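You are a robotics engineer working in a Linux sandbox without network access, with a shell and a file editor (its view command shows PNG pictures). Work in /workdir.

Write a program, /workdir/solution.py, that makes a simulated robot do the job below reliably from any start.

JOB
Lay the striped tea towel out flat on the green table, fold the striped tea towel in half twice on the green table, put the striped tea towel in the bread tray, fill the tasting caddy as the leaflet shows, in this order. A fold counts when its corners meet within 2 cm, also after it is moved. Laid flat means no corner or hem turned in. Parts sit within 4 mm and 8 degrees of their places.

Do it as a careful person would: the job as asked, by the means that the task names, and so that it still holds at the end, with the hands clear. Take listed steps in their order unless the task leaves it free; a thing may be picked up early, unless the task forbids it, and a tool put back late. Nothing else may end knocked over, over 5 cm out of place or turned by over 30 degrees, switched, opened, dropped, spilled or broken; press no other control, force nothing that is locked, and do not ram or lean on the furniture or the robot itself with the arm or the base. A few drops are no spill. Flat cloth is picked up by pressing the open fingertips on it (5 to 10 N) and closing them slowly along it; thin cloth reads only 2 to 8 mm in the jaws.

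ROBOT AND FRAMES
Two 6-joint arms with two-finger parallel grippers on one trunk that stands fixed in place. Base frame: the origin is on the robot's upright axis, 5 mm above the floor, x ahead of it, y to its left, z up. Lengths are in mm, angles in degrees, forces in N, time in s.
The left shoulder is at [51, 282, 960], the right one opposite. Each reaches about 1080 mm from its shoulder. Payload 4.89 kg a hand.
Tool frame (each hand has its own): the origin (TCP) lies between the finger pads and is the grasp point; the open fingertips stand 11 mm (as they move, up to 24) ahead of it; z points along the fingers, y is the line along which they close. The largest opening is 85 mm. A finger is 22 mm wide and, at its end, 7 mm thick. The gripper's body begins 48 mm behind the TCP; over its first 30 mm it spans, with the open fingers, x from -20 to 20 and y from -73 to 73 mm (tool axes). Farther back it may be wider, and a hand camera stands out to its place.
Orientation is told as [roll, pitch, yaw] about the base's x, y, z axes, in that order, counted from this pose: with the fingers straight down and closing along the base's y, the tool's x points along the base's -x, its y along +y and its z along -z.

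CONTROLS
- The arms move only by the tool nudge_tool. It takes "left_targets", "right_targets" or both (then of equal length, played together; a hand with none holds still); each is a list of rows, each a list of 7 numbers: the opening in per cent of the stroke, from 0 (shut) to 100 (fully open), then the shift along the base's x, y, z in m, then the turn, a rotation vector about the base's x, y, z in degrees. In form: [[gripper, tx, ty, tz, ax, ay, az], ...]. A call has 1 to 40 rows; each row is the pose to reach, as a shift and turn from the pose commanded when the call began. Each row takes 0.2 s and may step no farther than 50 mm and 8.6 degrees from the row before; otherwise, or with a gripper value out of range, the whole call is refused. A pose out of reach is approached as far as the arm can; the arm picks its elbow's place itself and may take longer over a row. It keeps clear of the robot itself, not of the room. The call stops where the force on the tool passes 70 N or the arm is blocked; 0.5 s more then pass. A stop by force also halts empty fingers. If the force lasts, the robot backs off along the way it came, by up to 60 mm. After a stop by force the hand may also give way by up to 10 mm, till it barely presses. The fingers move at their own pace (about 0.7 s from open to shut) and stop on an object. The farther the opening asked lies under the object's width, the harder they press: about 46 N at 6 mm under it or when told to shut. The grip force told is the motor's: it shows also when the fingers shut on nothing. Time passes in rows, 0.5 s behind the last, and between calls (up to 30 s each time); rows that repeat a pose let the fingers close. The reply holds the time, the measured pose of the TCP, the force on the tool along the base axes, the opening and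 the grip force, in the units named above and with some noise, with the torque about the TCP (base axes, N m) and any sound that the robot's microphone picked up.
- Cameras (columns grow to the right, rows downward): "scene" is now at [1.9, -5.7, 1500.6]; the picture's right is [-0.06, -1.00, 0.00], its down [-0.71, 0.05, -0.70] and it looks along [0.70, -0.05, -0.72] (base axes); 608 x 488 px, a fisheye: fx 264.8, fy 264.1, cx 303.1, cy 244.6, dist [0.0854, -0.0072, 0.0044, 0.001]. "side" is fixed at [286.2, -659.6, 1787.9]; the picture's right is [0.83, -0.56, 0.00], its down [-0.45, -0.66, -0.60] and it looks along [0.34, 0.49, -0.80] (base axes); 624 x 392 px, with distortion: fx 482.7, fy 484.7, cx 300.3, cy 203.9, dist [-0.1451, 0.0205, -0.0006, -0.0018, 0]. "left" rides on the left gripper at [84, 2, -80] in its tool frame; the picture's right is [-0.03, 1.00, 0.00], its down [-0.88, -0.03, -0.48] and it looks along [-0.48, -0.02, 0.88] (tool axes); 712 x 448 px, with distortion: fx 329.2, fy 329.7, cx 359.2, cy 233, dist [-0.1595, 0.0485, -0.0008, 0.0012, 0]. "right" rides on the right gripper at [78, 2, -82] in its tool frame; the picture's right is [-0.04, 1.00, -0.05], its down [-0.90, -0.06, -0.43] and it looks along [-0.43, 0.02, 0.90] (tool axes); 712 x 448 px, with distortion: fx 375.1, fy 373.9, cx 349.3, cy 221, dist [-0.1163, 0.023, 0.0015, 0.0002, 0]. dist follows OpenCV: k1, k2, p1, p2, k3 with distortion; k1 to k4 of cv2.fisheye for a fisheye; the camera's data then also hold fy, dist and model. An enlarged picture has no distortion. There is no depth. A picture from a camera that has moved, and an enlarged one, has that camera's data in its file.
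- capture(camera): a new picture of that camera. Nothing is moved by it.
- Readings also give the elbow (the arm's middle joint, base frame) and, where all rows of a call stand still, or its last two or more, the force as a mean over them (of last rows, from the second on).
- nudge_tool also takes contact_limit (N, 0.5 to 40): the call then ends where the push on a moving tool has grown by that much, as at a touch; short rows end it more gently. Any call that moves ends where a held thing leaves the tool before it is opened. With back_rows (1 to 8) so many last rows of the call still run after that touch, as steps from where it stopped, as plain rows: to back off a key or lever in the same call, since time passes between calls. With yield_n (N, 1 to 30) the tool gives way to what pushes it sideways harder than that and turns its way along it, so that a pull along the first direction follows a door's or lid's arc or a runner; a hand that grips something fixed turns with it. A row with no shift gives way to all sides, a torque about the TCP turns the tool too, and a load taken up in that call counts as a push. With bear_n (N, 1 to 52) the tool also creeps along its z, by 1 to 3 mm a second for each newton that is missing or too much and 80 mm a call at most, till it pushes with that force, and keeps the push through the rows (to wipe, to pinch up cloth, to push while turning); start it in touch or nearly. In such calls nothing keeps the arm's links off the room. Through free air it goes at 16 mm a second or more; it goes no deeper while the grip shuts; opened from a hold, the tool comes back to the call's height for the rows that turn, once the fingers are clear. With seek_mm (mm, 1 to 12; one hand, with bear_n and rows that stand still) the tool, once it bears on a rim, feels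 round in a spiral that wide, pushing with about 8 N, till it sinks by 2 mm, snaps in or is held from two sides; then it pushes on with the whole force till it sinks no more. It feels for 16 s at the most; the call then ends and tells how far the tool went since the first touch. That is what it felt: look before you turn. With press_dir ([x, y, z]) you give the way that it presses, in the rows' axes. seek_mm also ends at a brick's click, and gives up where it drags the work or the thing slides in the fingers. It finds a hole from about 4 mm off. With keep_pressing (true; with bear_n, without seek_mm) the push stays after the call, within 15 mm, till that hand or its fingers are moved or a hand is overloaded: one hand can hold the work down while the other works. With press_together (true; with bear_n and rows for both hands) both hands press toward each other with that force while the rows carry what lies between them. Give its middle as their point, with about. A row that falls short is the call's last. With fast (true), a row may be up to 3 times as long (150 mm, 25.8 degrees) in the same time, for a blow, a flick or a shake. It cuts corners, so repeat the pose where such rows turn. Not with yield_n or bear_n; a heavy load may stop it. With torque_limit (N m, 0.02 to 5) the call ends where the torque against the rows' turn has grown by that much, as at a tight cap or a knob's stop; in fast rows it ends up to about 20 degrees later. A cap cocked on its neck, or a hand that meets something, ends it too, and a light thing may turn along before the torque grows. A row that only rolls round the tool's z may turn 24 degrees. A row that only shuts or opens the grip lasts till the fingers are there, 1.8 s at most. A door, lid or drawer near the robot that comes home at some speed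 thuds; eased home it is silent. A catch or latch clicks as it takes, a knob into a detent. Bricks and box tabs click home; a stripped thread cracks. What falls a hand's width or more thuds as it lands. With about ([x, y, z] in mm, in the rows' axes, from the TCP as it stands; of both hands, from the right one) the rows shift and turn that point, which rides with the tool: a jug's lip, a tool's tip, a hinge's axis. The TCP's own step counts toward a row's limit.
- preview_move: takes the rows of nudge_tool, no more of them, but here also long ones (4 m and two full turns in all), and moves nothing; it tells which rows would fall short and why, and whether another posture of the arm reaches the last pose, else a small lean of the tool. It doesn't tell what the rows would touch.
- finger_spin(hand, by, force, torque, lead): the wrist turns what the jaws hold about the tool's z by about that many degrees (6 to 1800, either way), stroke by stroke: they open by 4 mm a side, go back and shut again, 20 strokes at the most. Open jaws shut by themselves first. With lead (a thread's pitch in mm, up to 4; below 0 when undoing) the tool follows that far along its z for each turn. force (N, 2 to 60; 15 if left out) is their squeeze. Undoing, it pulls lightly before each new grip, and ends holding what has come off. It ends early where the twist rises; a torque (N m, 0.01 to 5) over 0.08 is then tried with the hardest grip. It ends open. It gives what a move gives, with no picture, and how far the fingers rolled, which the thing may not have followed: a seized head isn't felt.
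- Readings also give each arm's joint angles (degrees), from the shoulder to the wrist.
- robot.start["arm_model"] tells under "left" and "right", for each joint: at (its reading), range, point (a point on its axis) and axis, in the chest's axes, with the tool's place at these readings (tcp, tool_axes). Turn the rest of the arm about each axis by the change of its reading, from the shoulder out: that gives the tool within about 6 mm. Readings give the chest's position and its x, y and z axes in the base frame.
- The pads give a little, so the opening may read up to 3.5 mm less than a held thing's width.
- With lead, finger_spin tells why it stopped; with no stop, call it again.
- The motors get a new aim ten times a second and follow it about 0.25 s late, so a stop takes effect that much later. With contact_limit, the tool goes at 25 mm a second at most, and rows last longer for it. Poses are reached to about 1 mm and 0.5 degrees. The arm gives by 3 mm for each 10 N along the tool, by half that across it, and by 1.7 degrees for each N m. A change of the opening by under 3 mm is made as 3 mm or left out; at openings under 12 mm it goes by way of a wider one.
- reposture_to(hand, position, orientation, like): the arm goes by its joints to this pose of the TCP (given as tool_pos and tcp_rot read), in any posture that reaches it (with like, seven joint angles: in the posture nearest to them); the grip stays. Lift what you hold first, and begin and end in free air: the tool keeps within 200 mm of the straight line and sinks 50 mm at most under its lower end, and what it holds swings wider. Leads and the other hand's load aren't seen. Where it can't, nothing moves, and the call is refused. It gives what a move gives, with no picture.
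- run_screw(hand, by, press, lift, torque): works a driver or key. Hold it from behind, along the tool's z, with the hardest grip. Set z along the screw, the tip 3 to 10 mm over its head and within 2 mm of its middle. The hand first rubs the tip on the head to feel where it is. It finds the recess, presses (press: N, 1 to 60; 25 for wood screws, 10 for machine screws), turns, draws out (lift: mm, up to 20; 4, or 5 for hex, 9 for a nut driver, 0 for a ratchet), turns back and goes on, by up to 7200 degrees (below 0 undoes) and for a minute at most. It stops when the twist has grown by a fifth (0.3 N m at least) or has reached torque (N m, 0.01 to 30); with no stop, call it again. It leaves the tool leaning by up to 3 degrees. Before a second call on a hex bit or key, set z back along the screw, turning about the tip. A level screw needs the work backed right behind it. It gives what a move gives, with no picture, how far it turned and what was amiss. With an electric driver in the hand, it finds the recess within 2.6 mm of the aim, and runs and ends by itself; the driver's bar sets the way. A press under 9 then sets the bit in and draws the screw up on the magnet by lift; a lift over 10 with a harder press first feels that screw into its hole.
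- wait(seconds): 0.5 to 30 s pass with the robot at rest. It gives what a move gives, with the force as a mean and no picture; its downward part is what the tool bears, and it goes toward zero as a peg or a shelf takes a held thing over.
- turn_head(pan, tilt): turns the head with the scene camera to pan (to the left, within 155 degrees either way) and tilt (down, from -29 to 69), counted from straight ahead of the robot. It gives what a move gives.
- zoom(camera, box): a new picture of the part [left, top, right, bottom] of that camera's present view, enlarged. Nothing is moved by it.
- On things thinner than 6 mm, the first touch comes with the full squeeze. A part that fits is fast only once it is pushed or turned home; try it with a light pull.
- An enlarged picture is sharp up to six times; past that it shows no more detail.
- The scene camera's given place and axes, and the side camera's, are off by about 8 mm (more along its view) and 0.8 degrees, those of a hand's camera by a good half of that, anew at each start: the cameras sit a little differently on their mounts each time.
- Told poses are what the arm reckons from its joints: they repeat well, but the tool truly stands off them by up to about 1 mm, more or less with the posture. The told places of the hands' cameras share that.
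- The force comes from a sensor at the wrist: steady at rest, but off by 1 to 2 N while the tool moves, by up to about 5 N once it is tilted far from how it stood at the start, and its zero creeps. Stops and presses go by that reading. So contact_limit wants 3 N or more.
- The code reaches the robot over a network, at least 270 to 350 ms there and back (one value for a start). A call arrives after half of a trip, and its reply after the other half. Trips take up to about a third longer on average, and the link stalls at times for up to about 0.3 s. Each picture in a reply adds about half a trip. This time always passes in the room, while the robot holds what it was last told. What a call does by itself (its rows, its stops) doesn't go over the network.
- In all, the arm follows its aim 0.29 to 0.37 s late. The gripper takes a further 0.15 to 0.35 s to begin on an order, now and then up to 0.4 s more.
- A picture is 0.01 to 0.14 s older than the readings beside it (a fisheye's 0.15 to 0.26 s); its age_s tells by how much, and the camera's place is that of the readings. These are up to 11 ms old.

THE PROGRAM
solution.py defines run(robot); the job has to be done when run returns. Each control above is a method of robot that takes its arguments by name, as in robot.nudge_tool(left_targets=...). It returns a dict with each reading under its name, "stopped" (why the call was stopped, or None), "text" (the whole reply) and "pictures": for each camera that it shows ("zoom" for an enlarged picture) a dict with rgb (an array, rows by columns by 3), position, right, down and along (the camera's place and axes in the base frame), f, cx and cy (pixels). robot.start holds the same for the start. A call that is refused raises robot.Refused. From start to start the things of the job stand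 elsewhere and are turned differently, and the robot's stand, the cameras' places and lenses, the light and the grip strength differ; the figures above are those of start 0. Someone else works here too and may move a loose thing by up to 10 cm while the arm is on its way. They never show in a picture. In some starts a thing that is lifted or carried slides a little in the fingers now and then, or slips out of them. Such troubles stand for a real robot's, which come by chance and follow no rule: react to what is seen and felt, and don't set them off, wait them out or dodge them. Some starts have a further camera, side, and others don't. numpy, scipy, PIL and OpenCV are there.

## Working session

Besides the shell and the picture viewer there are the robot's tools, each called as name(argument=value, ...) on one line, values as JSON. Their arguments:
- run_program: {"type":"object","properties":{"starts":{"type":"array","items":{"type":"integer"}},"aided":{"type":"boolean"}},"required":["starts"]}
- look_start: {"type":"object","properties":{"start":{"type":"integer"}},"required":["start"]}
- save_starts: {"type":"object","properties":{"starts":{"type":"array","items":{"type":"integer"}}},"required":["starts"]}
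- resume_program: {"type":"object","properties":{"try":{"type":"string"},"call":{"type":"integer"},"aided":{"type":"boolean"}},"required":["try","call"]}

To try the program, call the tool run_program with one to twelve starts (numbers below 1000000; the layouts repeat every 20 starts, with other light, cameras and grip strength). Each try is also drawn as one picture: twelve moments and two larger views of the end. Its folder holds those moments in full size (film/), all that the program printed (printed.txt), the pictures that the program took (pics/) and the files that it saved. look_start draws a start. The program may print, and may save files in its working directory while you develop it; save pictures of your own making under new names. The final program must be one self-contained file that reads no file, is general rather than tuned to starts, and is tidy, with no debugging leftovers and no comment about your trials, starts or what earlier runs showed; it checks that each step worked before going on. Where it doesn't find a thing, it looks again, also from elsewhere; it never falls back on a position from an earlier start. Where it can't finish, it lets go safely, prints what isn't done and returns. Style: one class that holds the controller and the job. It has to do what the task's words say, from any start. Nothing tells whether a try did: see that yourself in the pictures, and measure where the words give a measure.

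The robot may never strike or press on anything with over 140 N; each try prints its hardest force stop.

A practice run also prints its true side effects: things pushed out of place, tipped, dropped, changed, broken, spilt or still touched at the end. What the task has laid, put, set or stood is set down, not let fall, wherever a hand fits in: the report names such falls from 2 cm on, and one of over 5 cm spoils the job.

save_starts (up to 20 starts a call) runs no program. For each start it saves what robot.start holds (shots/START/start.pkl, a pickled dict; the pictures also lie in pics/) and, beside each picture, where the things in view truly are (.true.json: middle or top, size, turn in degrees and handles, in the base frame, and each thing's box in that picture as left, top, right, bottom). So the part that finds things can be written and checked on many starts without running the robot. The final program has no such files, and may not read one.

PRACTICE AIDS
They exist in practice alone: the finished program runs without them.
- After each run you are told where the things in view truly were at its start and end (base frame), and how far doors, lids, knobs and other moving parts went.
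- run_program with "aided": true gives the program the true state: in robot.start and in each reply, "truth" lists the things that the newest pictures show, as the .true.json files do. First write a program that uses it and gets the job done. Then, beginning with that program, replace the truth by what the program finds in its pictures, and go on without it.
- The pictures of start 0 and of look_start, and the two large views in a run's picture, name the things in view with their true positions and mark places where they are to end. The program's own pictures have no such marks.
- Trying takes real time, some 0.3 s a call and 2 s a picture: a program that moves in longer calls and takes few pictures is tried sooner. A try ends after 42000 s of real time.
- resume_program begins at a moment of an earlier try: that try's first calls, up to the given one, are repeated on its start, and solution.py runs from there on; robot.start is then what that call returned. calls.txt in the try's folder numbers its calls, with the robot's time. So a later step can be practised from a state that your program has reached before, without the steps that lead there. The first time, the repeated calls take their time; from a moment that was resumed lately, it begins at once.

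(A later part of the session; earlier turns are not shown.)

```bash
cd /workdir && cat src/q_cloth.py src/r_towel.py
```

```text
    # ------------------------------------------------------------ handling cloth
    # A "hold" is the fingertips' x, y and height over the table, the yaw, and the lean as a plane vector.

    def waypoint(self, hold, opening):
        return self.fingertips(hold[:2], hold[2], attitude(hold[3], np.hypot(*hold[4:]), bearing(hold[4:])), opening)

    def hold(self, hand):
        """The hold that a hand has now."""
        position, axes = self.aim[hand]
        tip = position + tip_reach(self.opening[hand]) * axes[:, 2]
        height = position[2] - self.fingertips(tip, 0.0, axes, self.opening[hand])[0][2]
        lean = np.degrees(np.arccos(min(-axes[2, 2], 1.0))) * unit(axes[:2, 2])
        return np.array([*tip[:2], height, self.wrist_yaw(hand, position, axes), *lean])

    def ease(self, holds, before, ground):
        """Lean the hands, near to what the holds wish, so that they reach and keep off each other and the things."""
        def leant(leans):
            return {hand: np.r_[holds[hand][:4], lean] for hand, lean in zip(holds, leans.reshape(-1, 2))}

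        def faults(leans):
            poses = {hand: (*self.aim[hand], self.opening[hand]) for hand in HANDS}
            poses.update({hand: self.waypoint(hold, self.opening[hand]) for hand, hold in leant(leans).items()})
            balls = {hand: self.balls(hand, *poses[hand]) for hand in HANDS}
            short = [22 - ball_gap(*balls.values())]
            for hand in holds:
                bulk = balls[hand][balls[hand][:, 3] > 20]
                short += [2 * (14 - self.slack(hand, *poses[hand][:2])),
                          10 - (bulk[:, 2] - bulk[:, 3] - self.floor - ground[self.cell_of(bulk)]).min()]
            return np.r_[np.maximum(short, 0), 0.15 * (leans - wish), 0.15 * (leans - start)]

        wish, start = (np.concatenate([source[hand][4:] for hand in holds]) for source in (holds, before))
        return leant(optimize.least_squares(faults, start + 0.1, xtol=1e-3, ftol=1e-3, max_nfev=25).x)

    def lead(self, tracks, **options):
        """Lead the fingertips through equally many holds, over what is in their way; tell whether they got there."""
        ground = cv2.dilate(self.relief(self.parts), disc(30 / CELL))
        ground[self.on_table(self.cells)[..., 0] < -45] = -500
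        lowest = 1.25 * cv2.dilate(self.relief(self.parts), disc(18 / CELL))
        last = eased = {hand: self.hold(hand) for hand in tracks}
        paths = {hand: [] for hand in tracks}
        for holds in zip(*tracks.values()):
            change = {hand: np.asarray(hold) - last[hand] for hand, hold in zip(tracks, holds)}
            count = 1 + int(max(max(np.linalg.norm(c[:3]) / 80, abs(c[3]) / 15) for c in change.values()))
            for left in range(count, 0, -1):
                clear = {}
                for hand in tracks:
                    step = change[hand] / count
                    last = {**last, hand: last[hand] + step}
                    near = last[hand][:2] + np.linspace(-1, left > 1, 17)[:, None] * step[:2]
                    clear[hand] = np.r_[last[hand][:2], max(last[hand][2], *lowest[self.cell_of(near)]), last[hand][3:]]
                eased = self.ease(clear, eased, ground)
                for hand in tracks:
                    paths[hand].append(self.waypoint(eased[hand], self.opening[hand]))
        return self.move(paths, **options) and self.arrived({hand: path[-1] for hand, path in paths.items()})

    def pinch_choices(self, hand, place, yaw, strict, room):
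        """The holds in which a hand can pinch at a place, as (cost, hold, balls), the best first."""
        choices = []
        for spin, lean in itertools.product(range(-180, 180, 15), (0, 12, -12, 22, -22, 30, -30, -38)):
            pose = self.fingertips(place, 2.0, attitude(yaw + spin, lean, yaw + spin), PINCH)
            turned = self.wrist_yaw(hand, *pose[:2])
            if self.slack(hand, pose[0] + 50 * UP, pose[1]) > 8 and abs(turned - self.straight(hand, *pose[:2])) < 155:
                balls = self.balls(hand, *pose)
                free = self.clearance(room, balls)
                if free > 2:
                    cost = strict * abs(wrap(spin, 180)) + 0.05 * abs(spin) + 0.7 * abs(lean) + 3 * max(12 - free, 0)
                    choices.append((cost, np.array([*place, 0.0, turned, *lean * heading(turned)]), balls))
        return sorted(choices, key=lambda choice: choice[0])

    def plan_pinch(self, spots, hands=HANDS, strict=0.3):
        """Hands and holds, in the order of one or two (place, yaw) spots, for pinching there; or None."""
        room, plans = self.room_map(self.relief(self.parts)), []
        for order in itertools.permutations(hands, len(spots)):
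            crossed = -sum(SIDE[hand] * self.on_table(place)[1] for hand, (place, _) in zip(order, spots))
            if crossed > 60 and len(spots) > 1:
                continue
            choices = [self.pinch_choices(hand, *spot, strict, room) for hand, spot in zip(order, spots)]
            if len(spots) == 1:
                other = OTHER[order[0]]
                pose = (*self.aim[other], 0.0) if self.has_cloth(other) else self.rest(other)
                choices.append([(0.0, None, self.balls(other, *pose))])
            for pick in sorted(itertools.product(*choices), key=lambda p: p[0][0] + p[1][0]):
                if ball_gap(pick[0][2], pick[1][2]) > 16:
                    plans.append((pick[0][0] + pick[1][0] + 0.2 * crossed,
                                  {hand: choice[1] for hand, choice in zip(order, pick)}))
                    break
        return min(plans, key=lambda plan: plan[0], default=(0, None))[1]

    def has_cloth(self, hand):
        return self.opening[hand] == 0 and self.gap(hand) > 0.8

    def pinch(self, holds, opening=PINCH, press=10):
        """From above, press the open fingertips on the cloth and close them slowly; tell whether all have hold of it."""
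        paths = {hand: [self.waypoint(raised(hold, height), opening) for height in (50, 13)]
                 for hand, hold in holds.items()}
        self.move(paths, speed=120)
        if not self.arrived({hand: path[-1] for hand, path in paths.items()}):
            return False
        openings = [opening] * 7 + [*np.arange(opening, 14, -7.5), 0.0, 0.0]
        self.play({hand: [(*self.aim[hand], width) for width in openings] for hand in holds},
                  bear_n=press, press_dir=[0, 0, -1])
        return all(self.has_cloth(hand) for hand in holds)

    def let_go(self, hands, opening=PINCH):
        """Open the fingers and draw them out of the cloth."""
        holds = {hand: self.hold(hand) for hand in hands}
        self.move({hand: [self.waypoint(hold, opening)] for hand, hold in holds.items()}, settle=2)
        self.lead({hand: [hold + [*-share * hold[4:], height, 0, 0, 0] for share, height in ((0.8, 14), (1, 90))]
                   for hand, hold in holds.items()}, speed=80)

    def hover(self, holds):
        """Bring open hands over their holds; a hand with nothing to do rests."""
        goals = {hand: self.rest(hand) for hand in HANDS if not self.has_cloth(hand)}
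        for hand, hold in holds.items():
            goals[hand] = self.waypoint(hold + [-10, 35 * SIDE[hand], 125, 0, 0, 0], PINCH)
        self.travel(goals, settle=1)

    def holders(self):
        return [hand for hand in HANDS if self.has_cloth(hand)]

    def take_overhang(self, lefts):
        """Grip cloth that stands over the table's near edge by its faces, which leaves no crease."""
        def lower_tip(hand, depth, height, opening):
            axes = attitude(self.ahead - SIDE[hand] * 90, EDGE_LEAN, self.ahead)
            upward = axes[:, 1] * np.sign(axes[2, 1])
            tip = at(self.spot(depth, lefts[hand]), self.floor + height)
            return tip + opening / 2 * upward - tip_reach(opening) * axes[:, 2], axes, opening

        def through(*stages, **options):
            return self.move({hand: [lower_tip(hand, *stage) for stage in stages] for hand in lefts}, **options)

        if not self.travel({hand: lower_tip(hand, -45, 40, 76.0) for hand in lefts}):
            return False
        through((-45, -36, 76.0), (-16, -36, 76.0), speed=120)
        through((-4, -36, 76.0), speed=25, contact_limit=4)
        through((-4, 4, 76.0), speed=60)
        through(*[(-3, 9, opening) for opening in (66.0, 56.0, 46.0, 36.0, 26.0, 16.0, 0.0)], settle=2)
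        return all(self.gap(hand) > 0.4 for hand in lefts)

    # ------------------------------------------------------------ laying the towel flat

    def plan_bed(self):
        """Choose the strip of table between tray and caddy on which the towel is to lie: its middle and depth."""
        depth, left = np.moveaxis(self.on_table(self.cells), -1, 0)
        tray = left[self.covers(*self.tray)].min()
        caddy = left[self.covers(self.caddy[:2], self.caddy[2], 177 * self.scale, 130 * self.scale)].max()
        self.bed = max((tray + caddy) / 2, tray - TOWEL_WIDTH / 2 - 55)
        lane = (abs(left - self.bed) < TOWEL_WIDTH / 2 + 10) & (depth > 100)
        self.bed_depth = depth[lane & ((self.leaflet > 0) | ~self.top)].min()

    def see_towel(self, depth=210.0):
        """Look down on the bed with both hands."""
        middle = self.spot(depth, self.bed)
        self.travel({hand: (*self.vantage(hand, middle, self.ahead - SIDE[hand] * 90, 390, 0, 26)[:2], 14.0)
                     for hand in HANDS}, settle=2)
        return self.read_towel([self.look(hand) for hand in HANDS])

    def clear_bed(self, towel):
        """Set aside the parts that stand where the towel is to be spread; tell whether there were any."""
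        heap = np.zeros(self.top.shape)
        heap[self.cell_of(towel["low"] + np.argwhere(shrink(towel["mask"], 12))[:, ::-1])] = 45
        depth, left = np.moveaxis(self.on_table(self.cells), -1, 0)
        aside = abs(left - self.bed) - 200 - 50 * np.clip(1 - depth / 150, 0, 1)
        usable = (shrink(self.top, 40 / CELL) & (left < self.bed)
                  & (np.linalg.norm(self.cells - self.arm["right"]["base"][:2], axis=-1) < 890))
        moved = False
        for part in sorted(self.parts, key=lambda p: aside[self.cell_of(p["place"])]):
            for _ in range(4):
                room = self.room_map(np.maximum(self.relief([p for p in self.parts if p is not part]), heap))[0]
                merit = np.where(usable & (room > 34), np.minimum(room, 55) + 0.5 * np.minimum(aside, 15), -1e3)
                goal = np.unravel_index(merit.argmax(), merit.shape)
                now = aside[self.cell_of(part["place"])]
                if now > 0 or merit[goal] < -100 or aside[goal] < now + 10:
                    break
                self.carry_part(part, self.cells[goal], extra=heap)
                moved = True
        return moved

    def grasp_spot(self, tip):
        """Where to pinch at a tip of the outline, and the yaw that is to point at the other hand."""
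        if tip["likeness"] > CORNER:
            return tip["point"] + 26 * heading(tip["long"]) + 20 * heading(tip["short"]), tip["short"]
        return tip["tip"] + (26 + max(90 - tip["angle"], 0) / 3) * heading(tip["inward"]), tip["inward"]

    def pair_merit(self, a, b):
        """How much two tips promise: most as the two corners of a short hem, else by being far apart."""
        span = dist(a["tip"], b["tip"])
        merit = min(span, 280) / 200 + sum(min(t["likeness"] / CORNER, 1.3) ** 2 - t["angle"] / 300 for t in (a, b))
        if min(a["likeness"], b["likeness"]) > CORNER and a["red"] != b["red"] and span < 1.12 * TOWEL_WIDTH:
            line = unit(b["tip"] - a["tip"])
            merit += 1.5 + 0.5 * (heading(a["short"]) - heading(b["short"])) @ line
        return merit

    def read_towel(self, views):
        """The towel as 1 mm maps of its cloth and its stripes, and the tips of its outline."""
        low = self.spot(240, self.bed) - 330
        points = grid(low, low + 660)
        bare, covered = self.bare_cells(views, points, NAP)
        taken = grow(self.relief(self.parts) > 0, 1) | ~self.top
        reds, weights = [], []
        for view in views:
            image, seen = sample(view, at(points, self.floor + NAP))
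            reds.append(is_red(shades(image) - view["table"]))
            weights.append(seen + 1e-3)
        red = np.average(reds, axis=0, weights=weights)
        pieces = blobs(grow(shrink(covered & ~bare & ~taken[self.cell_of(points)], 3), 3), 3000)
        mask = ndimage.binary_fill_holes(max(pieces, key=lambda piece: red[piece].sum(), default=red < 0))
        cloth, red = mask.astype(np.float32), (red * mask).astype(np.float32)
        found = [{**match_corner(cloth, red, point, inward), "tip": low + point, "inward": inward, "angle": angle}
                 for point, inward, angle in (tips(mask) if pieces else [])]
        return {"low": low, "mask": mask, "red": red, "views": views,
                "tips": [{**tip, "point": low + tip["point"]} for tip in found]}

    def take_two_tips(self, towel):
        """Pinch the most promising two tips; tell the grasps that hold."""
        for pair in sorted(itertools.combinations(towel["tips"], 2), key=lambda p: -self.pair_merit(*p))[:25]:
            spots = [self.grasp_spot(tip) for tip in pair]
            holds = self.plan_pinch(spots) if dist(spots[0][0], spots[1][0]) > 70 else None
            if holds:
                self.hover(holds)
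                self.pinch(holds)
                for hand, tip, (_, yaw) in zip(holds, pair, spots):
                    self.note_grasp(hand, tip, yaw)
                    if not self.has_cloth(hand):
                        self.take_tip(hand, tip)
                return
        raise Trouble("the towel offers no hold")

    def note_grasp(self, hand, tip, yaw):
        """Remember how surely a hand has a corner, and how the corner is turned in its fingers."""
        self.grasp[hand] = {"likeness": tip["likeness"],
                            "twist": wrap(self.hold(hand)[3] - yaw) if tip["likeness"] > CORNER else 0.0}

    def take_tip(self, hand, tip):
        """Pinch a tip with one hand after a close look at it, farther in after a miss; tell whether it holds."""
        for deeper in (0, 8, 16):
            holds = self.plan_pinch([self.grasp_spot(tip)], [hand])
            if not holds:
                return False
            self.hover(holds)
            near = [t for t in self.read_towel([self.look(hand)])["tips"] if dist(t["tip"], tip["tip"]) < 50]
            if not near:
                return False
            tip = max(near, key=lambda t: t["likeness"] - dist(t["tip"], tip["tip"]) / 300)
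            place, yaw = self.grasp_spot(tip)
            first, holds = holds, self.plan_pinch([(place + deeper * heading(tip["inward"]), yaw)], [hand])
            if not holds:
                return False
            if abs(holds[hand][3] - first[hand][3]) > 25:
                self.hover(holds)
            if self.pinch(holds):
                self.note_grasp(hand, tip, yaw)
                return True
        return False

    def abreast(self, hand, depth, height, span):
        """The hold of one of two hands that are side by side over the bed, turned to suit its corner."""
        yaw = -SIDE[hand] * 90 + self.grasp[hand]["twist"]
        place = self.spot(depth, self.bed + SIDE[hand] * span / 2)
        straight = self.outward(hand, self.spot(200, self.bed + SIDE[hand] * 120)) + SIDE[hand] * 10
        return np.array([*place, height, straight + np.clip(wrap(self.ahead + yaw - straight), -150, 150), 0, 0])

    def draw(self, *stages, **options):
        """Lead both hands abreast through stages of (depth, height, span); tell whether both kept the cloth."""
        self.lead({hand: [self.abreast(hand, *stage) for stage in stages] for hand in HANDS}, **options)
        return len(self.holders()) == 2

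    def stretch(self):
        """Lift the towel with both hands and pull it taut between them; tell their distance, or 0 if one lost it."""
        tracks = {hand: [np.maximum(self.hold(hand), [-1e4, -1e4, 120, -1e4, -1e4, -1e4])] for hand in HANDS}
        middle, line = (tracks["left"][0] + tracks["right"][0])[:2] / 2, (tracks["left"][0] - tracks["right"][0])[:2]
        span = np.linalg.norm(line)
        for share, hand in itertools.product(np.linspace(0.25, 1, 4), HANDS):
            hold = tracks[hand][0] + share * (self.abreast(hand, 70, HIGH, span) - tracks[hand][0])
            hold[:2] = (middle + share * (self.spot(70, self.bed) - middle)
                        + SIDE[hand] * span / 2 * heading(bearing(line) + share * wrap(self.ahead + 90 - bearing(line))))
            tracks[hand].append(hold)
        self.lead(tracks, speed=180, settle=2)
        if len(self.holders()) < 2 or not self.draw((70, HIGH, 500), speed=15, contact_limit=3.5):
            return 0.0
        span = dist(*(self.hold(hand)[:2] for hand in HANDS)) - 6
        self.debug("taut", span, self.grasp)
        return span

    def pull_over_edge(self, span, depth):
        """Let the towel hang before the table and draw it on over the edge, which smooths it, up to a depth."""
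        narrow = min(span, TOWEL_WIDTH)
        return (self.draw((70, HIGH, span), (-70, HIGH, span), (-60, 150, span), speed=160)
                and self.draw((40, 75, span), (150, 70, min(span, 360)), (260, 50, narrow), (depth, 20, narrow),
                              (depth, 10, narrow), speed=120))

    def trail(self, hand):
        """Let the towel hang from one hand and lay it down on the move, so that its lowest corner trails."""
        other = OTHER[hand]
        self.travel({other: self.rest(other)})
        for stages in ([(20, 500, 0)], [(20, 500, 0), (230, 390, 0), (min(self.bed_depth - 50, 390), 210, 170)]):
            self.lead({hand: [self.abreast(hand, *stage) for stage in stages]}, speed=110, settle=4)
            if not self.has_cloth(hand):
                return False
        return True

    def fetch_corner(self):
        """With a hand that can be spared, pinch the corner that trails on the table; tell whether it holds."""
        holders = {hand: self.hold(hand)[:2] for hand in self.holders()}
        view = self.look("scene", at(self.spot(200, self.bed) + 250 * ring(8), self.floor))
        reach = min(self.on_table(place)[0] for place in holders.values()) - 110
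        trailing = [tip for tip in self.read_towel([view])["tips"] if self.on_table(tip["tip"])[0] < reach]
        if not trailing:
            return False
        corner = max(trailing, key=lambda tip: tip["likeness"] - self.on_table(tip["tip"])[0] / 600)
        if len(holders) == 2 and corner["likeness"] < CORNER - 0.1:
            return False
        keeper = max(holders, key=lambda hand: unit(holders[hand] - corner["point"]) @ heading(corner["short"]))
        if len(holders) == 2:
            self.let_go([OTHER[keeper]])
        return self.take_tip(OTHER[keeper], corner)

    def put_down(self):
        """Lower whatever cloth is held onto the bed and let it go."""
        hands = self.holders()
        if hands and max(self.hold(hand)[2] for hand in hands) > 25:
            if len(hands) == 1:
                self.travel({OTHER[hands[0]]: self.rest(OTHER[hands[0]])})
            span = min(dist(*(self.hold(hand)[:2] for hand in HANDS)), 200) * (len(hands) - 1)
            stages = [(80, HIGH, span), (340, 30, span)]
            self.lead({hand: [self.abreast(hand, *stage) for stage in stages] for hand in hands}, speed=150)
        if hands:
            self.let_go(hands)

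    def spread(self, towel):
        """Work from any two tips to the corners of a short hem, and lay the towel out by these.

        Hung from one hand, the towel's lowest point is a corner. Stretched along a diagonal, its other
        corners hang free, and each one's short hem leads to one of the hands.
        """
        self.take_two_tips(towel)
        for _ in range(7):
            span = self.stretch() if len(self.holders()) == 2 else 0.0
            if span > 0.82 * np.hypot(TOWEL_LENGTH, TOWEL_WIDTH):
                for grasp in self.grasp.values():
                    grasp["likeness"] = max(grasp["likeness"], CORNER)
            if span > 0.7 * TOWEL_WIDTH and all(grasp["likeness"] >= CORNER for grasp in self.grasp.values()):
                last = span < 1.1 * TOWEL_WIDTH
                laid = self.pull_over_edge(span, min(self.bed_depth - 32, TOWEL_LENGTH) if last else 350)
                self.debug("laid", span)
                if laid and last:
                    break
            elif span:
                worse = min(HANDS, key=lambda hand: self.grasp[hand]["likeness"])
                self.draw((70, 500, min(span, 200)), speed=150)
                self.move({worse: [(None, None, 60.0)]}, settle=2)
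            if not self.holders() or len(self.holders()) == 1 and not self.trail(*self.holders()):
                break
            if not self.fetch_corner():
                break
        self.put_down()

    def debug(self, *a):
        pass
```

```bash
cd /workdir && cat src/s_fold.py; echo ------; cat solution.py; echo ------; cat exp.py; echo -----; cat dev.py dj.py s.sh
```

```text
    # ------------------------------------------------------------ folding

    def corners_of(self, towel):
        """The corners of the towel's outline: near left, near right, far right, far left."""
        corners = towel["low"] + quadrangle(towel["mask"])
        return np.array(sorted(corners, key=lambda p: (bearing(p - corners.mean(axis=0)) - self.ahead - 90) % 360))

    def pinch_surely(self, spots, thickness, *manner):
        """Pinch two (place, yaw) spots, again where the jaws hold less than a thickness; tell the holds, or None."""
        holds = self.plan_pinch(spots, strict=3)
        if not holds:
            return None
        self.hover(holds)
        lacking = holds
        for _ in range(3):
            self.pinch(lacking, *manner)
            lacking = {hand: holds[hand] for hand in holds if not self.has_cloth(hand) or self.gap(hand) < thickness}
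            if not lacking:
                break
        return holds if len(self.holders()) == 2 else None

    def carry_line(self, holds, *stages, **options):
        """Lead hands as one through stages of (middle, height, turn from the holds, lean); tell whether all hold on."""
        middle = np.mean([hold[:2] for hold in holds.values()], axis=0)
        self.lead({hand: [np.array([*placed(hold[:2] - middle, place, spin), height, hold[3] + spin, *lean])
                          for place, height, spin, lean in stages] for hand, hold in holds.items()}, **options)
        return len(self.holders()) == len(holds)

    def halve(self, towel, corners, manner, depth, bias=0.0, lean=40.0):
        """Lift the towel by its middle line, so that the halves hang together, and draw them onto the table."""
        crease = unit(corners[0] + corners[3] - corners[1] - corners[2])
        middle = corners.mean(axis=0) + bias * heading(self.ahead + 90)
        holds = self.pinch_surely([(hem_point(towel, middle, way) - 22 * way, bearing(-way)) for way in (crease, -crease)],
                                  *manner)
        if not holds:
            return False
        left, right = holds["left"][:2], holds["right"][:2]
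        middle, spin = (left + right) / 2, wrap(self.ahead + 90 - bearing(left - right))
        high, before, back = dist(corners[0], corners[3]) / 2 + 50, self.spot(-45, self.bed), -heading(self.ahead)
        stages = [(middle + share * (before - middle), high, share * spin, 0 * back) for share in np.linspace(0, 1, 5)]
        if not (self.carry_line(holds, stages[0], speed=80, settle=1) and self.debug("up") is None
                and self.carry_line(holds, *stages[1:], (before, 70, spin, 0 * back), speed=110, settle=2)):
            return False
        laid = self.carry_line(holds, *[(self.spot(far, self.bed), height, spin, share * lean * back)
                                        for far, height, share in ((40, 45, 0.4), (depth - 30, 22, 1), (depth, 4, 1))],
                               speed=90, settle=1)
        self.debug("laid")
        self.let_go(HANDS, 22.0)
        return laid

    def tug(self, left, right, stretch):
        """Press shut fingers on the cloth inside two opposite corners and draw them apart."""
        way = unit(left - right)
        holds = {hand: np.array([*corner - 65 * SIDE[hand] * way, 13, self.hold(hand)[3], 0, 0])
                 for hand, corner in zip(HANDS, (left, right))}
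        self.move({hand: [(None, None, 0.0)] for hand in HANDS})
        if self.lead({hand: [raised(hold, 50), hold] for hand, hold in holds.items()}, speed=180):
            shares = [0] * 6 + [0.25, 0.5, 0.75, 1, 1]
            self.play({hand: [(self.aim[hand][0] + at(share * SIDE[hand] * stretch / 2 * way, 0), self.aim[hand][1], 0.0)
                              for share in shares] for hand in HANDS}, bear_n=10, press_dir=[0, 0, -1])
        self.move({hand: [(self.aim[hand][0] + 50 * UP, None, None)] for hand in HANDS}, speed=120)

    def square(self, towel):
        """Tug the flat towel along its shorter diagonal until it is smooth and square; tell how it lies then."""
        for attempt in range(4):
            corners = self.corners_of(towel)
            off = skew(corners)
            self.debug("square", off)
            if attempt and abs(off) < 0.7:
                break
            self.tug(*corners[[3, 1] if off < 0 else [0, 2]], (5 if attempt else 14) + 4 * abs(off))
            towel = self.see_towel()
        return towel

    def slide(self, middle, direction, goal, spin):
        """Press the left hand's open fingertips, in a line along a direction, on the towel and slide and turn it."""
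        yaw = wrap(direction + 90 + spin / 2 - self.outward("left", middle), 180) + self.outward("left", middle) - spin / 2
        if self.swing("left", self.fingertips(middle, 22, attitude(yaw), 85.0)):
            position, axes = self.aim["left"]
            shares = [0] * 7 + list(np.linspace(0, 1, 2 + int(max(abs(spin) / 6, dist(middle, goal) / 10)))) + [1]
            self.play({"left": [(position + at(share * (goal - middle), 0), turn(share * spin * UP) @ axes, 85.0)
                                for share in shares]}, bear_n=8, press_dir=[0, 0, -1])
        self.move({"left": [(self.aim["left"][0] + 60 * UP, None, None)]}, speed=120)
------
import sys
sys.path.insert(0,'/workdir')
from exp import *
def run(robot):
    r,j=resume(robot,'031_start38','see02',206); j.film=0; v=variant()
    t,Q=measure(j,130); mid,ang,l,w=j.tray; b=bearing(Q[3]+Q[0]-Q[2]-Q[1])
    if v<2:
        j.slide(Q.mean(0),b,j.spot(125,j.bed),j.ahead+90-b+[90,-90][v]); t,Q=measure(j,130); b=bearing(Q[3]+Q[2]-Q[0]-Q[1]); f=-heading(ang); size=l
    else: f=heading(ang+90); size=w
    m=Q.mean(0); near=j.on_table(Q[:2].mean(0)); hang=dist(Q[0],Q[3])-22
    j.slide(m,b,m-(near[0]+28)*heading(j.ahead),wrap(j.ahead+90-bearing(Q[0]-Q[1]))); j.debug('dragged')
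    j.take_overhang({'left':near[1]}); j.debug('taken'); holds={'left':j.hold('left')}
    m=holds['left'][:2]; spin=wrap(bearing(-f)-j.ahead); rim=mid-(size/2-5)*f
    L=lambda s,a=48:a*heading(j.ahead+s*spin)
    j.carry_line(holds,(m+60*heading(j.ahead),100,0,L(0)),(m+100*heading(j.ahead),hang+60,0,L(0,25)),speed=80,settle=1); j.debug('up')
    m=j.hold('left')[:2]
    j.carry_line(holds,*[(m+s*(rim-45*f-m),hang+60,s*spin,L(s,25)) for s in (.33,.66,1)],(rim-45*f,hang+4,spin,L(1,25)),speed=100,settle=2); j.debug('hang')
    j.carry_line(holds,*[(rim+s*f,z,spin,L(1)) for s,z in ((.25*hang,.8*hang),(.7*hang,.35*hang+10),(size-10-36,22))],speed=70,settle=1); j.debug('laid')
    j.let_go(['left'],18.)
    j.swing('left',j.vantage('left',mid,j.outward('left',mid),400,0,15),settle=1)
    cv2.imwrite('see99.png',j.look('left',at(mid+170*ring(8),j.floor))['rgb'][...,::-1]); r.log('TC end',tc(j))
------
from dj import *
def tools(j):
    way=heading(j.ahead)
    def H(h,d,z,span,lean=0,yaw=None): return np.array([*j.spot(d,j.bed+SIDE[h]*span/2),z,j.hold(h)[3] if yaw is None else j.ahead+yaw*SIDE[h],*lean*way])
    def go(*S,**o): return j.lead({h:[H(h,*s) for s in S] for h in HANDS},**o)
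    return go
def snap(j,name,hands=HANDS):
    for h in hands:
        j.nsee+=1; cv2.imwrite(f'see{j.nsee:02d}_{name}{h[0]}.png',j.robot.capture(camera=h)['pictures'][h]['rgb'][100:,130:580,::-1])
    if j.C() is not None: j.robot.log('TC',name,tc(j))
def fold(j,starts,ends,inset=8.,side=30.,tilt=45.,beyond=0.,drop=10.,pics=True):
    ways=[unit(e-s) for s,e in zip(starts,ends)]
    holds=take(j,starts,ways,inset,side)
    tracks={}
    for (hand,hold),end,other,way in zip(holds.items(),ends,ends[::-1],ways):
        goal=np.array([*end+(beyond-inset)*way+side*unit(other-end),drop,hold[3],*-tilt*way])
        narrow=np.r_[10*unit(other-end),0,0,0,0]
        rise=dist(goal[:2],hold[:2])*np.eye(6)[2]
        tracks[hand]=[hold+share*(goal-hold)+height*rise+narrow*(share<1) for share,height in ((0.06,0.08),(0.5,0.47),(0.92,0.08),(1,0))]
    j.lead({h:tracks[h][:2] for h in HANDS},speed=90); j.debug('up')
    j.lead({h:tracks[h][2:] for h in HANDS},speed=90,settle=1); j.debug('down')
    if pics: snap(j,'down',['left'])
    j.let_go(HANDS)
    return True

def take(j,starts,ways,inset,side,turnby=0):
    spots=[(s+inset*w+side*unit(o-s),bearing(w)+turnby) for s,o,w in zip(starts,starts[::-1],ways)]
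    holds=j.plan_pinch(spots,strict=3); j.robot.log('HOLDS',short(holds))
    j.hover(holds); j.pinch(holds); j.robot.log('NOTE gaps',[j.gap(h) for h in holds])
    for h,w in zip(holds,ways):
        if not j.has_cloth(h):
            holds[h][:2]+=6*w; j.pinch({h:holds[h]}); j.robot.log('NOTE again',h,j.gap(h))
    assert len(j.holders())==2
    return holds
def jaws(j,name,h):
    p,R=j.pose(h); j.nsee+=1
    if not hasattr(j,'jawpx'): j.jawpx={}
    if h not in j.jawpx: j.jawpx[h]=project(j.look(h),p+20*R[:,2])
    c=j.jawpx[h]; b=np.r_[c-[130,120],c+[130,100]].astype(int).tolist()
    cv2.imwrite(f'see{j.nsee:02d}_{name}{h[0]}.png',j.robot.zoom(camera=h,box=b)['pictures']['zoom']['rgb'][::-1,::-1,::-1])
    j.robot.log('TC',name,h,j.gap(h),j.state[h+'_gripper_force'],tc(j) if j.C() is not None else None)
def call_of(run,name): return pickle.load(open(f'/workdir/runs/{run}/state_{name}.pkl','rb'))['ncall']
def scoop(j,tips,d=28.,op=40.,strict=3,hands=HANDS):
    """tips: [(point, inward bearing)]"""
    spots=[(p+(d-op/2)*heading(b),b+90) for p,b in tips]
    if len(tips)==2: spots=[(s,y if heading(y)@(o[0]-s)>0 else y+180) for (s,y),o in zip(spots,spots[::-1])]
    holds=j.plan_pinch(spots,hands,strict=strict); j.robot.log('HOLDS',short(holds))
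    j.hover(holds)
    j.move({h:[j.waypoint(holds[h]+[0,0,z,0,0,0],op) for z in (50,14)] for h in holds},speed=120)
    rows={h:[(*j.aim[h],op)]*6+[(j.aim[h][0]+at(heading(b),0)*op/2*s,j.aim[h][1],op*(1-o)) for s,o in ((0,.2),(.2,.4),(.4,.6),(.6,1),(.85,1),(1,1),(1,1))] for h,(p,b) in zip(holds,tips)}
    j.play(rows,bear_n=7,press_dir=[0,0,-1]); j.robot.log('NOTE gaps',[j.gap(h) for h in holds],[short(j.hold(h)) for h in holds])
    return {h:j.hold(h) for h in holds}
def release(j,outs,op=22.,sweep=38.):
    j.move({h:[(None,None,op)] for h in outs},settle=1)
    j.lead({h:[j.hold(h)+[*sweep*o,6,0,0,0],j.hold(h)+[*(sweep+5)*o,80,0,0,0]] for h,o in outs.items()},speed=70)
def fold2(j,starts,ends,alpha=45.,d=28.,tilt=20.,drop=8.,beyond=0.,side=18.):
    ways=[unit(e-s) for s,e in zip(starts,ends)]; hems=[unit(o-s) for s,o in zip(starts,starts[::-1])]
    c,s_=heading(alpha); off=side*(1-alpha/45)
    holds=scoop(j,[(s+off*u,bearing(c*w+s_*u)) for s,w,u in zip(starts,ways,hems)],d)
    j.robot.capture(camera='left'); j.robot.log('TC scooped',tc(j))
    assert len(j.holders())==2
    tracks={}; outs={}
    for (hand,hold),end,other,w,u in zip(holds.items(),ends,ends[::-1],ways,hems):
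        u2=unit(other-end); outs[hand]=c*w-s_*u2
        yaw=hold[3]+wrap(bearing(outs[hand])-bearing(c*w+s_*u))
        goal=np.array([*end+beyond*w+off*u2-(d-4)*outs[hand],drop,yaw,*-tilt*w])
        narrow=np.r_[4*u2,0,0,0,0]; rise=dist(goal[:2],hold[:2])*np.eye(6)[2]
        tracks[hand]=[hold+share*(goal-hold)+height*rise+narrow*(share<1) for share,height in ((0.06,0.08),(0.5,0.48),(0.92,0.08),(1,0))]
    j.lead({h:tracks[h][:2] for h in HANDS},speed=90); j.debug('up')
    j.lead({h:tracks[h][2:] for h in HANDS},speed=90,settle=1)
    for h in HANDS: jaws(j,'down',h)
    release(j,outs)
def shift_tray(j,v):
    mid,ang,l,w=j.tray; u=unit(v); q=placed(u,0.,-ang); t=1/np.max(abs(q)/(np.array([l,w])/2))
    R=attitude(j.ahead)
    j.swing('left',j.fingertips(mid+(t-55)*u,16,R,0.0))
    j.move({'left':[j.fingertips(mid+(t-24)*u+v,16,R,0.0)]},speed=50,settle=2); j.robot.log('NOTE tray',j.force('left'))
    j.move({'left':[j.fingertips(mid+(t-34)*u+v,130,R,0.0)]})
    j.tray=(mid+v,ang,l,w)
def halve(j,a,b,hang,depth,inset=22.):
    u=unit(b-a); spots=[(a+inset*u,bearing(u)),(b-inset*u,bearing(-u))]; span=dist(a,b)-2*inset
    holds=j.plan_pinch(spots,strict=3); j.robot.log('HOLDS',short(holds))
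    j.hover(holds); j.pinch(holds); j.robot.log('NOTE gaps',[j.gap(h) for h in holds])
    for k in range(2):
      for h,w in zip(holds,(u,-u)):
        if not j.has_cloth(h):
            jaws(j,'miss',h); holds[h][:2]+=4*w; j.pinch({h:holds[h]}); j.robot.log('NOTE again',h,j.gap(h))
    assert len(j.holders())==2
    for h in HANDS: jaws(j,'pinch',h)
    span=dist(*(holds[h][:2] for h in HANDS))
    mid=(a+b)/2; line=bearing(holds['left'][:2]-holds['right'][:2]); spin=wrap(j.ahead+90-line)
    def H(h,m,z,s): return np.array([*m+SIDE[h]*span/2*heading(line+s*spin),z,holds[h][3]+s*spin,0,0])
    def go(*S,**o): j.lead({h:[H(h,*s) for s in S] for h in HANDS},**o)
    go((mid,hang+50,0),speed=80,settle=1); j.debug('up')
    out=j.spot(-45,j.bed)
    go(*[(mid+s*(out-mid),hang+50,s) for s in (.25,.5,.75,1)],(out,70,1),speed=110,settle=2)
    go((j.spot(40,j.bed),45,1),(j.spot(depth-30,j.bed),25,1),(j.spot(depth,j.bed),6,1),speed=90,settle=1); j.debug('laid')
    j.let_go(HANDS,26.)
def poise(j,places,z=12):
    """shut fingers over places"""
    j.move({h:[(None,None,0.0)] for h in places})
    H={h:np.array([*p,z,j.hold(h)[3],0,0]) for h,p in places.items()}
    j.lead({h:[raised(j.hold(h),max(0,60-j.hold(h)[2])),raised(H[h],50),H[h]] for h in H},speed=180)
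def rub(j,shifts,N=5,n=4,**o):
    j.play({h:[(j.aim[h][0]+at(v,0)*s,j.aim[h][1],0.0) for s in [0]*6+list(np.linspace(0,1,n+1))+[1]] for h,v in shifts.items()},bear_n=N,press_dir=[0,0,-1],**o)
def lift(j,hands=HANDS): j.move({h:[(j.aim[h][0]+50*UP,None,None)] for h in hands},speed=120)
def measure(j,depth=210):
    t=j.see_towel(depth); Q=j.corners_of(t); cr=Q[0]+Q[3]-Q[1]-Q[2]; w=Q[2]+Q[3]-Q[0]-Q[1]
    j.robot.log('NOTE quad',j.on_table(Q).round().tolist(),'L,W',round(np.hypot(*w)/2),round(np.hypot(*cr)/2),'shear',round(wrap(bearing(w)+90-bearing(cr),180),1))
    return t,Q
def closeup(j,h,p,yaw,name,height=170,back=15,off=45,size=55):
    j.swing(h,j.vantage(h,p,yaw,height,back,off),settle=1)
    v=j.look(h,at(p+size*ring(8),j.floor+5)); j.nsee+=1
    cv2.imwrite(f'see{j.nsee:02d}_{name}.png',v['rgb'][::-1,::-1,::-1]); j.robot.log('TC',name,tc(j)); return v
def scoop2(j,tips,d=30.,op=46.,hands=HANDS,N=8):
    spots=[(p+(d-op/2)*heading(b),b+90) for p,b in tips]
    if len(tips)==2: spots=[(s,y if heading(y)@(o[0]-s)>0 else y+180) for (s,y),o in zip(spots,spots[::-1])]
    holds=j.plan_pinch(spots,hands,strict=3); j.robot.log('HOLDS',short(holds))
    j.hover(holds)
    j.move({h:[j.waypoint(holds[h]+[0,0,z,0,0,0],op) for z in (50,18)] for h in holds},speed=120)
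    rows={h:[(*j.aim[h],op)]*7+[(j.aim[h][0]+at(heading(b),0)*(op-6)/2*s,j.aim[h][1],op*(1-o)) for s,o in ((.17,.15),(.35,.3),(.52,.45),(.7,.6),(1,1),(1,1),(1,1))] for h,(p,b) in zip(holds,tips)}
    j.play(rows,bear_n=N,press_dir=[0,0,-1]); j.debug('scooped')
    return {h:j.hold(h) for h in holds}
-----
"""development helpers: recorder, loader"""
import pickle,glob,json,time,os,sys,cv2,numpy as np
def load_core():
    ns={}
    for f in sorted(glob.glob('/workdir/src/*.py')): pass
    src=''.join(open(f).read() for f in sorted(glob.glob('/workdir/src/*.py')))
    open('/workdir/core.py','w').write(src)
class Rec:
    def __init__(s,robot):
        s._r=robot; s.start=dict(robot.start); s.Refused=robot.Refused; s.n=0; s.t0=time.time()
        if 'arm_model' not in s.start: s.start['arm_model']=pickle.load(open('/workdir/shots/0/start.pkl','rb'))['arm_model']
        s.truth=s.start.get('truth'); s.f=open('log.txt','a'); s.npic=0
        if 'left_tool_pos' not in s.start: s.start.update(robot.wait(seconds=0.5)); s.n+=1
        if not all(h in s.start.get('pictures',{}) for h in ('left','right')):
            s.start['pictures']={h:robot.capture(camera=h)['pictures'][h] for h in ('left','right')}; s.n+=2
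    def log(s,*a):
        with np.printoptions(precision=1,suppress=True,linewidth=200): print(*a,file=s.f,flush=True)
    def thing(s,name): return [t for t in s.truth if name in t['name']]
    def __getattr__(s,name):
        def call(**kw):
            t=time.time(); r=getattr(s._r,name)(**kw); s.n+=1
            if r.get('truth'): s.truth=r['truth']
            m=f"#{s.n} {name} t={r.get('clock')} real={time.time()-s.t0:.0f}"
            if name=='nudge_tool':
                for h in ('left','right'):
                    if h+'_targets' in kw: m+=f" {h[0].upper()}[{len(kw[h+'_targets'])}] {r[h+'_tool_pos']} {[round(x) for x in r[h+'_tcp_rot']]} F{r[h+'_wrist_force']} g{r[h+'_finger_gap']}"
                m+=' '+str({k:v for k,v in kw.items() if 'targets' not in k} or '')
                if r['stopped']: m+=' STOP '+r['stopped'][:90]
                extra=[l for l in r['text'].split('\n') if not l.startswith(('left_','right_','clock','chest','head','left joints','right joints')) and l.strip() and l not in (r['stopped'] or '')]
                if extra and not r['stopped']: m+=' TXT '+' | '.join(extra)[:200]
            elif name in('capture','zoom'):
                m+=f" {kw['camera']} pic{s.npic}"; s.npic+=1
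                if r.get('truth') and s.thing('towel'): T=s.thing('towel')[0]; m+=f" TRUE {np.array(T['own_corners']).astype(int).tolist()} open {T['lies_open']} top {T['top_z']}"
            s.log(m)
            with open('replies.pkl','ab') as f: pickle.dump((name,kw,{**r,'pictures':{c:{**p,'rgb':cv2.imencode('.png',p['rgb'],[cv2.IMWRITE_PNG_COMPRESSION,1])[1]} for c,p in r.get('pictures',{}).items()}}),f)
            return r
        return call
def pics(run):
    out=[]
    for f in sorted(glob.glob(run+'/pics/*.png'),key=lambda f:int(os.path.basename(f).split('_')[0])):
        if os.path.basename(f).startswith('000'): continue
        out.append(f)
    return out
def pic(f):
    p=json.load(open(f[:-4]+'.json')); p['rgb']=cv2.imread(f)[...,::-1].copy(); return p
def replies(run):
    out=[]
    with open(run+'/replies.pkl','rb') as f:
        while True:
            try: out.append(pickle.load(f))
            except EOFError: return out
def sheet(name,ims,cols,rgb=True):
    H=max(i.shape[0] for i in ims); W=max(i.shape[1] for i in ims)
    ims=[np.dstack([i]*3) if i.ndim==2 else i for i in ims]
    ims=[np.pad(i,((0,H-i.shape[0]+2),(0,W-i.shape[1]+2),(0,0))) for i in ims]
    ims+=[ims[0]*0]*(-len(ims)%cols)
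    im=np.vstack([np.hstack(ims[i:i+cols]) for i in range(0,len(ims),cols)]).astype(np.uint8)
    cv2.imwrite(name,im[...,::-1] if rgb else im)
def label(im,t,p=(4,16)):
    im=np.ascontiguousarray(im); cv2.putText(im,str(t),p,0,.55,(255,0,255),2); return im
def offline(cls=None):
    import core,types
    st=pickle.load(open('/workdir/shots/0/start.pkl','rb'))
    return (cls or core.TeaTable)(types.SimpleNamespace(start=st))
def sub(f,a,b,n=1):
    p=glob.glob(f'/workdir/src/{f}*.py')[0]; s=open(p).read(); assert s.count(a)>=1 and (n==0 or s.count(a)==n),(f,a,s.count(a)); open(p,'w').write(s.replace(a,b)); load_core()
def redef(f,code):
    """replace (or append) the functions given in code in src file f"""
    import re
    p=glob.glob(f'/workdir/src/{f}*.py')[0]; s=open(p).read()
    ind=re.search(r'^( *)def ',code,re.M).group(1)
    for part in re.split(rf'^(?={ind}def )',code,flags=re.M):
        if not part.strip(): continue
        name=re.match(r' *def (\w+)',part).group(1); part=part.rstrip('\n')+'\n'
        m=re.search(rf'^{ind}def {name}\(.*\n(?:\n*{ind}    .*\n)*',s,re.M)
        s=s[:m.start()]+part+s[m.end():] if m else s+('\n' if ind else '\n\n')+part
    open(p,'w').write(s); load_core()
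def undef(f,*names):
    import re
    p=glob.glob(f'/workdir/src/{f}*.py')[0]; s=open(p).read()
    for name in names:
        m=re.search(rf'(?<=\n)\n+^( {{0,4}})def {name}\(.*\n(?:\n*\1    .*\n)*',s,re.M); s=s[:m.start()]+s[m.end():]
    open(p,'w').write(s); load_core()

def decode(r): return {**r,'pictures':{c:{**p,'rgb':cv2.imdecode(p['rgb'],1)} for c,p in r['pictures'].items()}}
def save(j,name):
    pickle.dump({**{k:v for k,v in j.__dict__.items() if k!='robot' and not callable(v)},'ncall':j.robot.n},open(f'state_{name}.pkl','wb')); j.robot.log('STATE',name,'call',j.robot.n)
def restore(j,run,name,live=True):
    d=pickle.load(open(f'/workdir/runs/{run}/state_{name}.pkl','rb'))
    if live: j.robot.n+=d['ncall']
    j.__dict__.update(d); return j
def startno(): return int(os.getcwd().split('start')[-1].split('_')[0])
def trace(cls,*names):
    for n in names:
        def w(self,*a,_f=getattr(cls,n),_n=n,**k):
            t=time.process_time(); r=_f(self,*a,**k); self.robot.log('>>',_n,short(a),'=',short(r),f'cpu {time.process_time()-t:.1f}'); return r
        setattr(cls,n,w)
def short(x):
    if isinstance(x,dict): return {k:short(v) for k,v in x.items() if k not in('rgb',)} if 'rgb' not in x else 'view'
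    if isinstance(x,(list,tuple)): return [short(v) for v in x]
    if isinstance(x,np.ndarray): return np.round(x.astype(float),1).tolist() if x.size<9 else 'arr'
    if isinstance(x,(float,np.floating)): return round(float(x),2)
    if isinstance(x,(np.bool_,np.integer)): return x.item()
    return x
if __name__=='__main__': load_core()
"""dev subclass with logging"""
from core import *
from dev import *
def towel_img(j,t,C=None):
    P=grid(t['low'],t['low']+660); S=[sample(v,at(P,j.floor+NAP)) for v in t['views']]
    w=np.array([s[1]+1e-3 for s in S])[...,None]; im=((np.array([s[0] for s in S])*w).sum(0)/w.sum(0)).astype(np.uint8)
    im=np.ascontiguousarray(im)
    for p in outline(t['mask']).astype(int)[::3]: im[p[1],p[0]]=(255,255,0)
    for c in t['tips']:
        if c['likeness']>.25:
            q=(c['point']-t['low']).astype(int); cv2.line(im,tuple(q),tuple((q+30*heading(c['short'])).astype(int)),(255,0,255),1)
            cv2.putText(im,f"{'wr'[c['red']]}{c['likeness']*100:.0f}",tuple((q-22*heading(c['inward'])+[-14,5]).astype(int)),0,.45,(0,0,0),1)
    if C is not None:
        for k,p in enumerate(C):
            q=(p[:2]-t['low']).astype(int); cv2.circle(im,tuple(q),3,(0,0,255),-1); cv2.putText(im,str(k),tuple(q+4),0,.45,(0,0,255),1)
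    return im[110:550,50:560]
class J(TeaTable):
    nsee=0; ndbg=0; film=True
    def C(s): return np.array(s.robot.thing('towel')[0]['own_corners']) if s.robot.truth and s.robot.thing('towel') else None
    def read_towel(s,*a,**k):
        t=super().read_towel(*a,**k); s.nsee+=1
        kind='top' if len(a[0])>1 else 'head' if a[0][0]['origin'][2]>1400 else 'close'
        cv2.imwrite(f'see{s.nsee:02d}_{kind}.png',towel_img(s,t,s.C())[...,::-1])
        pickle.dump((t,s.C()),open(f'see{s.nsee:02d}.pkl','wb')); save(s,f'see{s.nsee:02d}')
        s.robot.log('TC',kind,tc(s) if s.C() is not None else None,s.C() is not None and [s.robot.thing('towel')[0][k] for k in('lies_open','top_z')])
        return t
    def debug(s,name,*a):
        s.robot.log('DBG',name,short(a))
        if not s.film:
            if s.film==0 and name!='square': s.robot.capture(camera='left'); s.robot.log('TC',name,tc(s),[np.r_[s.on_table(s.hold(h)),s.hold(h)[2:]].round().astype(int).tolist() for h in HANDS],[s.gap(h) for h in HANDS])
            return
        s.nsee+=1
        if not hasattr(s,'sv'): s.sv=make_view(s.robot.capture(camera='scene')['pictures']['scene']); s.sv['rgb']=s.sv['rgb'][:1,:1]
        m=(s.pose('left')[0]+s.pose('right')[0])/2
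        c=at(s.spot(200,s.bed),s.floor+60) if name!='taut' else m-[0,0,200]
        p=project(s.sv,c); b=(np.r_[p-75,p+75]).astype(int).tolist()
        cv2.imwrite(f'see{s.nsee:02d}_{name}.png',s.robot.zoom(camera='scene',box=b)['pictures']['zoom']['rgb'][...,::-1])
        if s.C() is not None: s.robot.log('TC',name,tc(s))
trace(TeaTable,'plan_carry','spot_part','carry_part','survey','pinch','take_tip','fetch_corner','trail','spread')

def resume(robot,run,name,call,cls=None):
    r=Rec(robot); j=(cls or J)(r); keep={k:getattr(j,k) for k in('state','aim','opening')}
    restore(j,run,name,False); j.__dict__.update(keep); r.n+=call; j.nsee=0
    j.opening={h:0.0 if j.gap(h)<10 else j.gap(h) for h in HANDS}
    return r,j

def variant():
    for k in range(20):
        try: os.mkdir(f'/workdir/var/{k}'); print('variant',k); return k
        except FileExistsError: pass
def tc(j):
    C=j.C(); return np.c_[j.on_table(C),C[:,2]-j.floor].round().astype(int).tolist()
#!/bin/bash
# s.sh run [cols] [height]: log extract + montage
rm -f v/*.png; for r in $1; do grep -h "^TC\|HOLDS\|TXT\|STOP\|^NOTE" runs/${r}*/log.txt | cut -c1-230; done
python3 m.py v/a.png ${2:-4} ${3:-360} $(for r in $1; do ls runs/${r}*/see*.png; done)
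```

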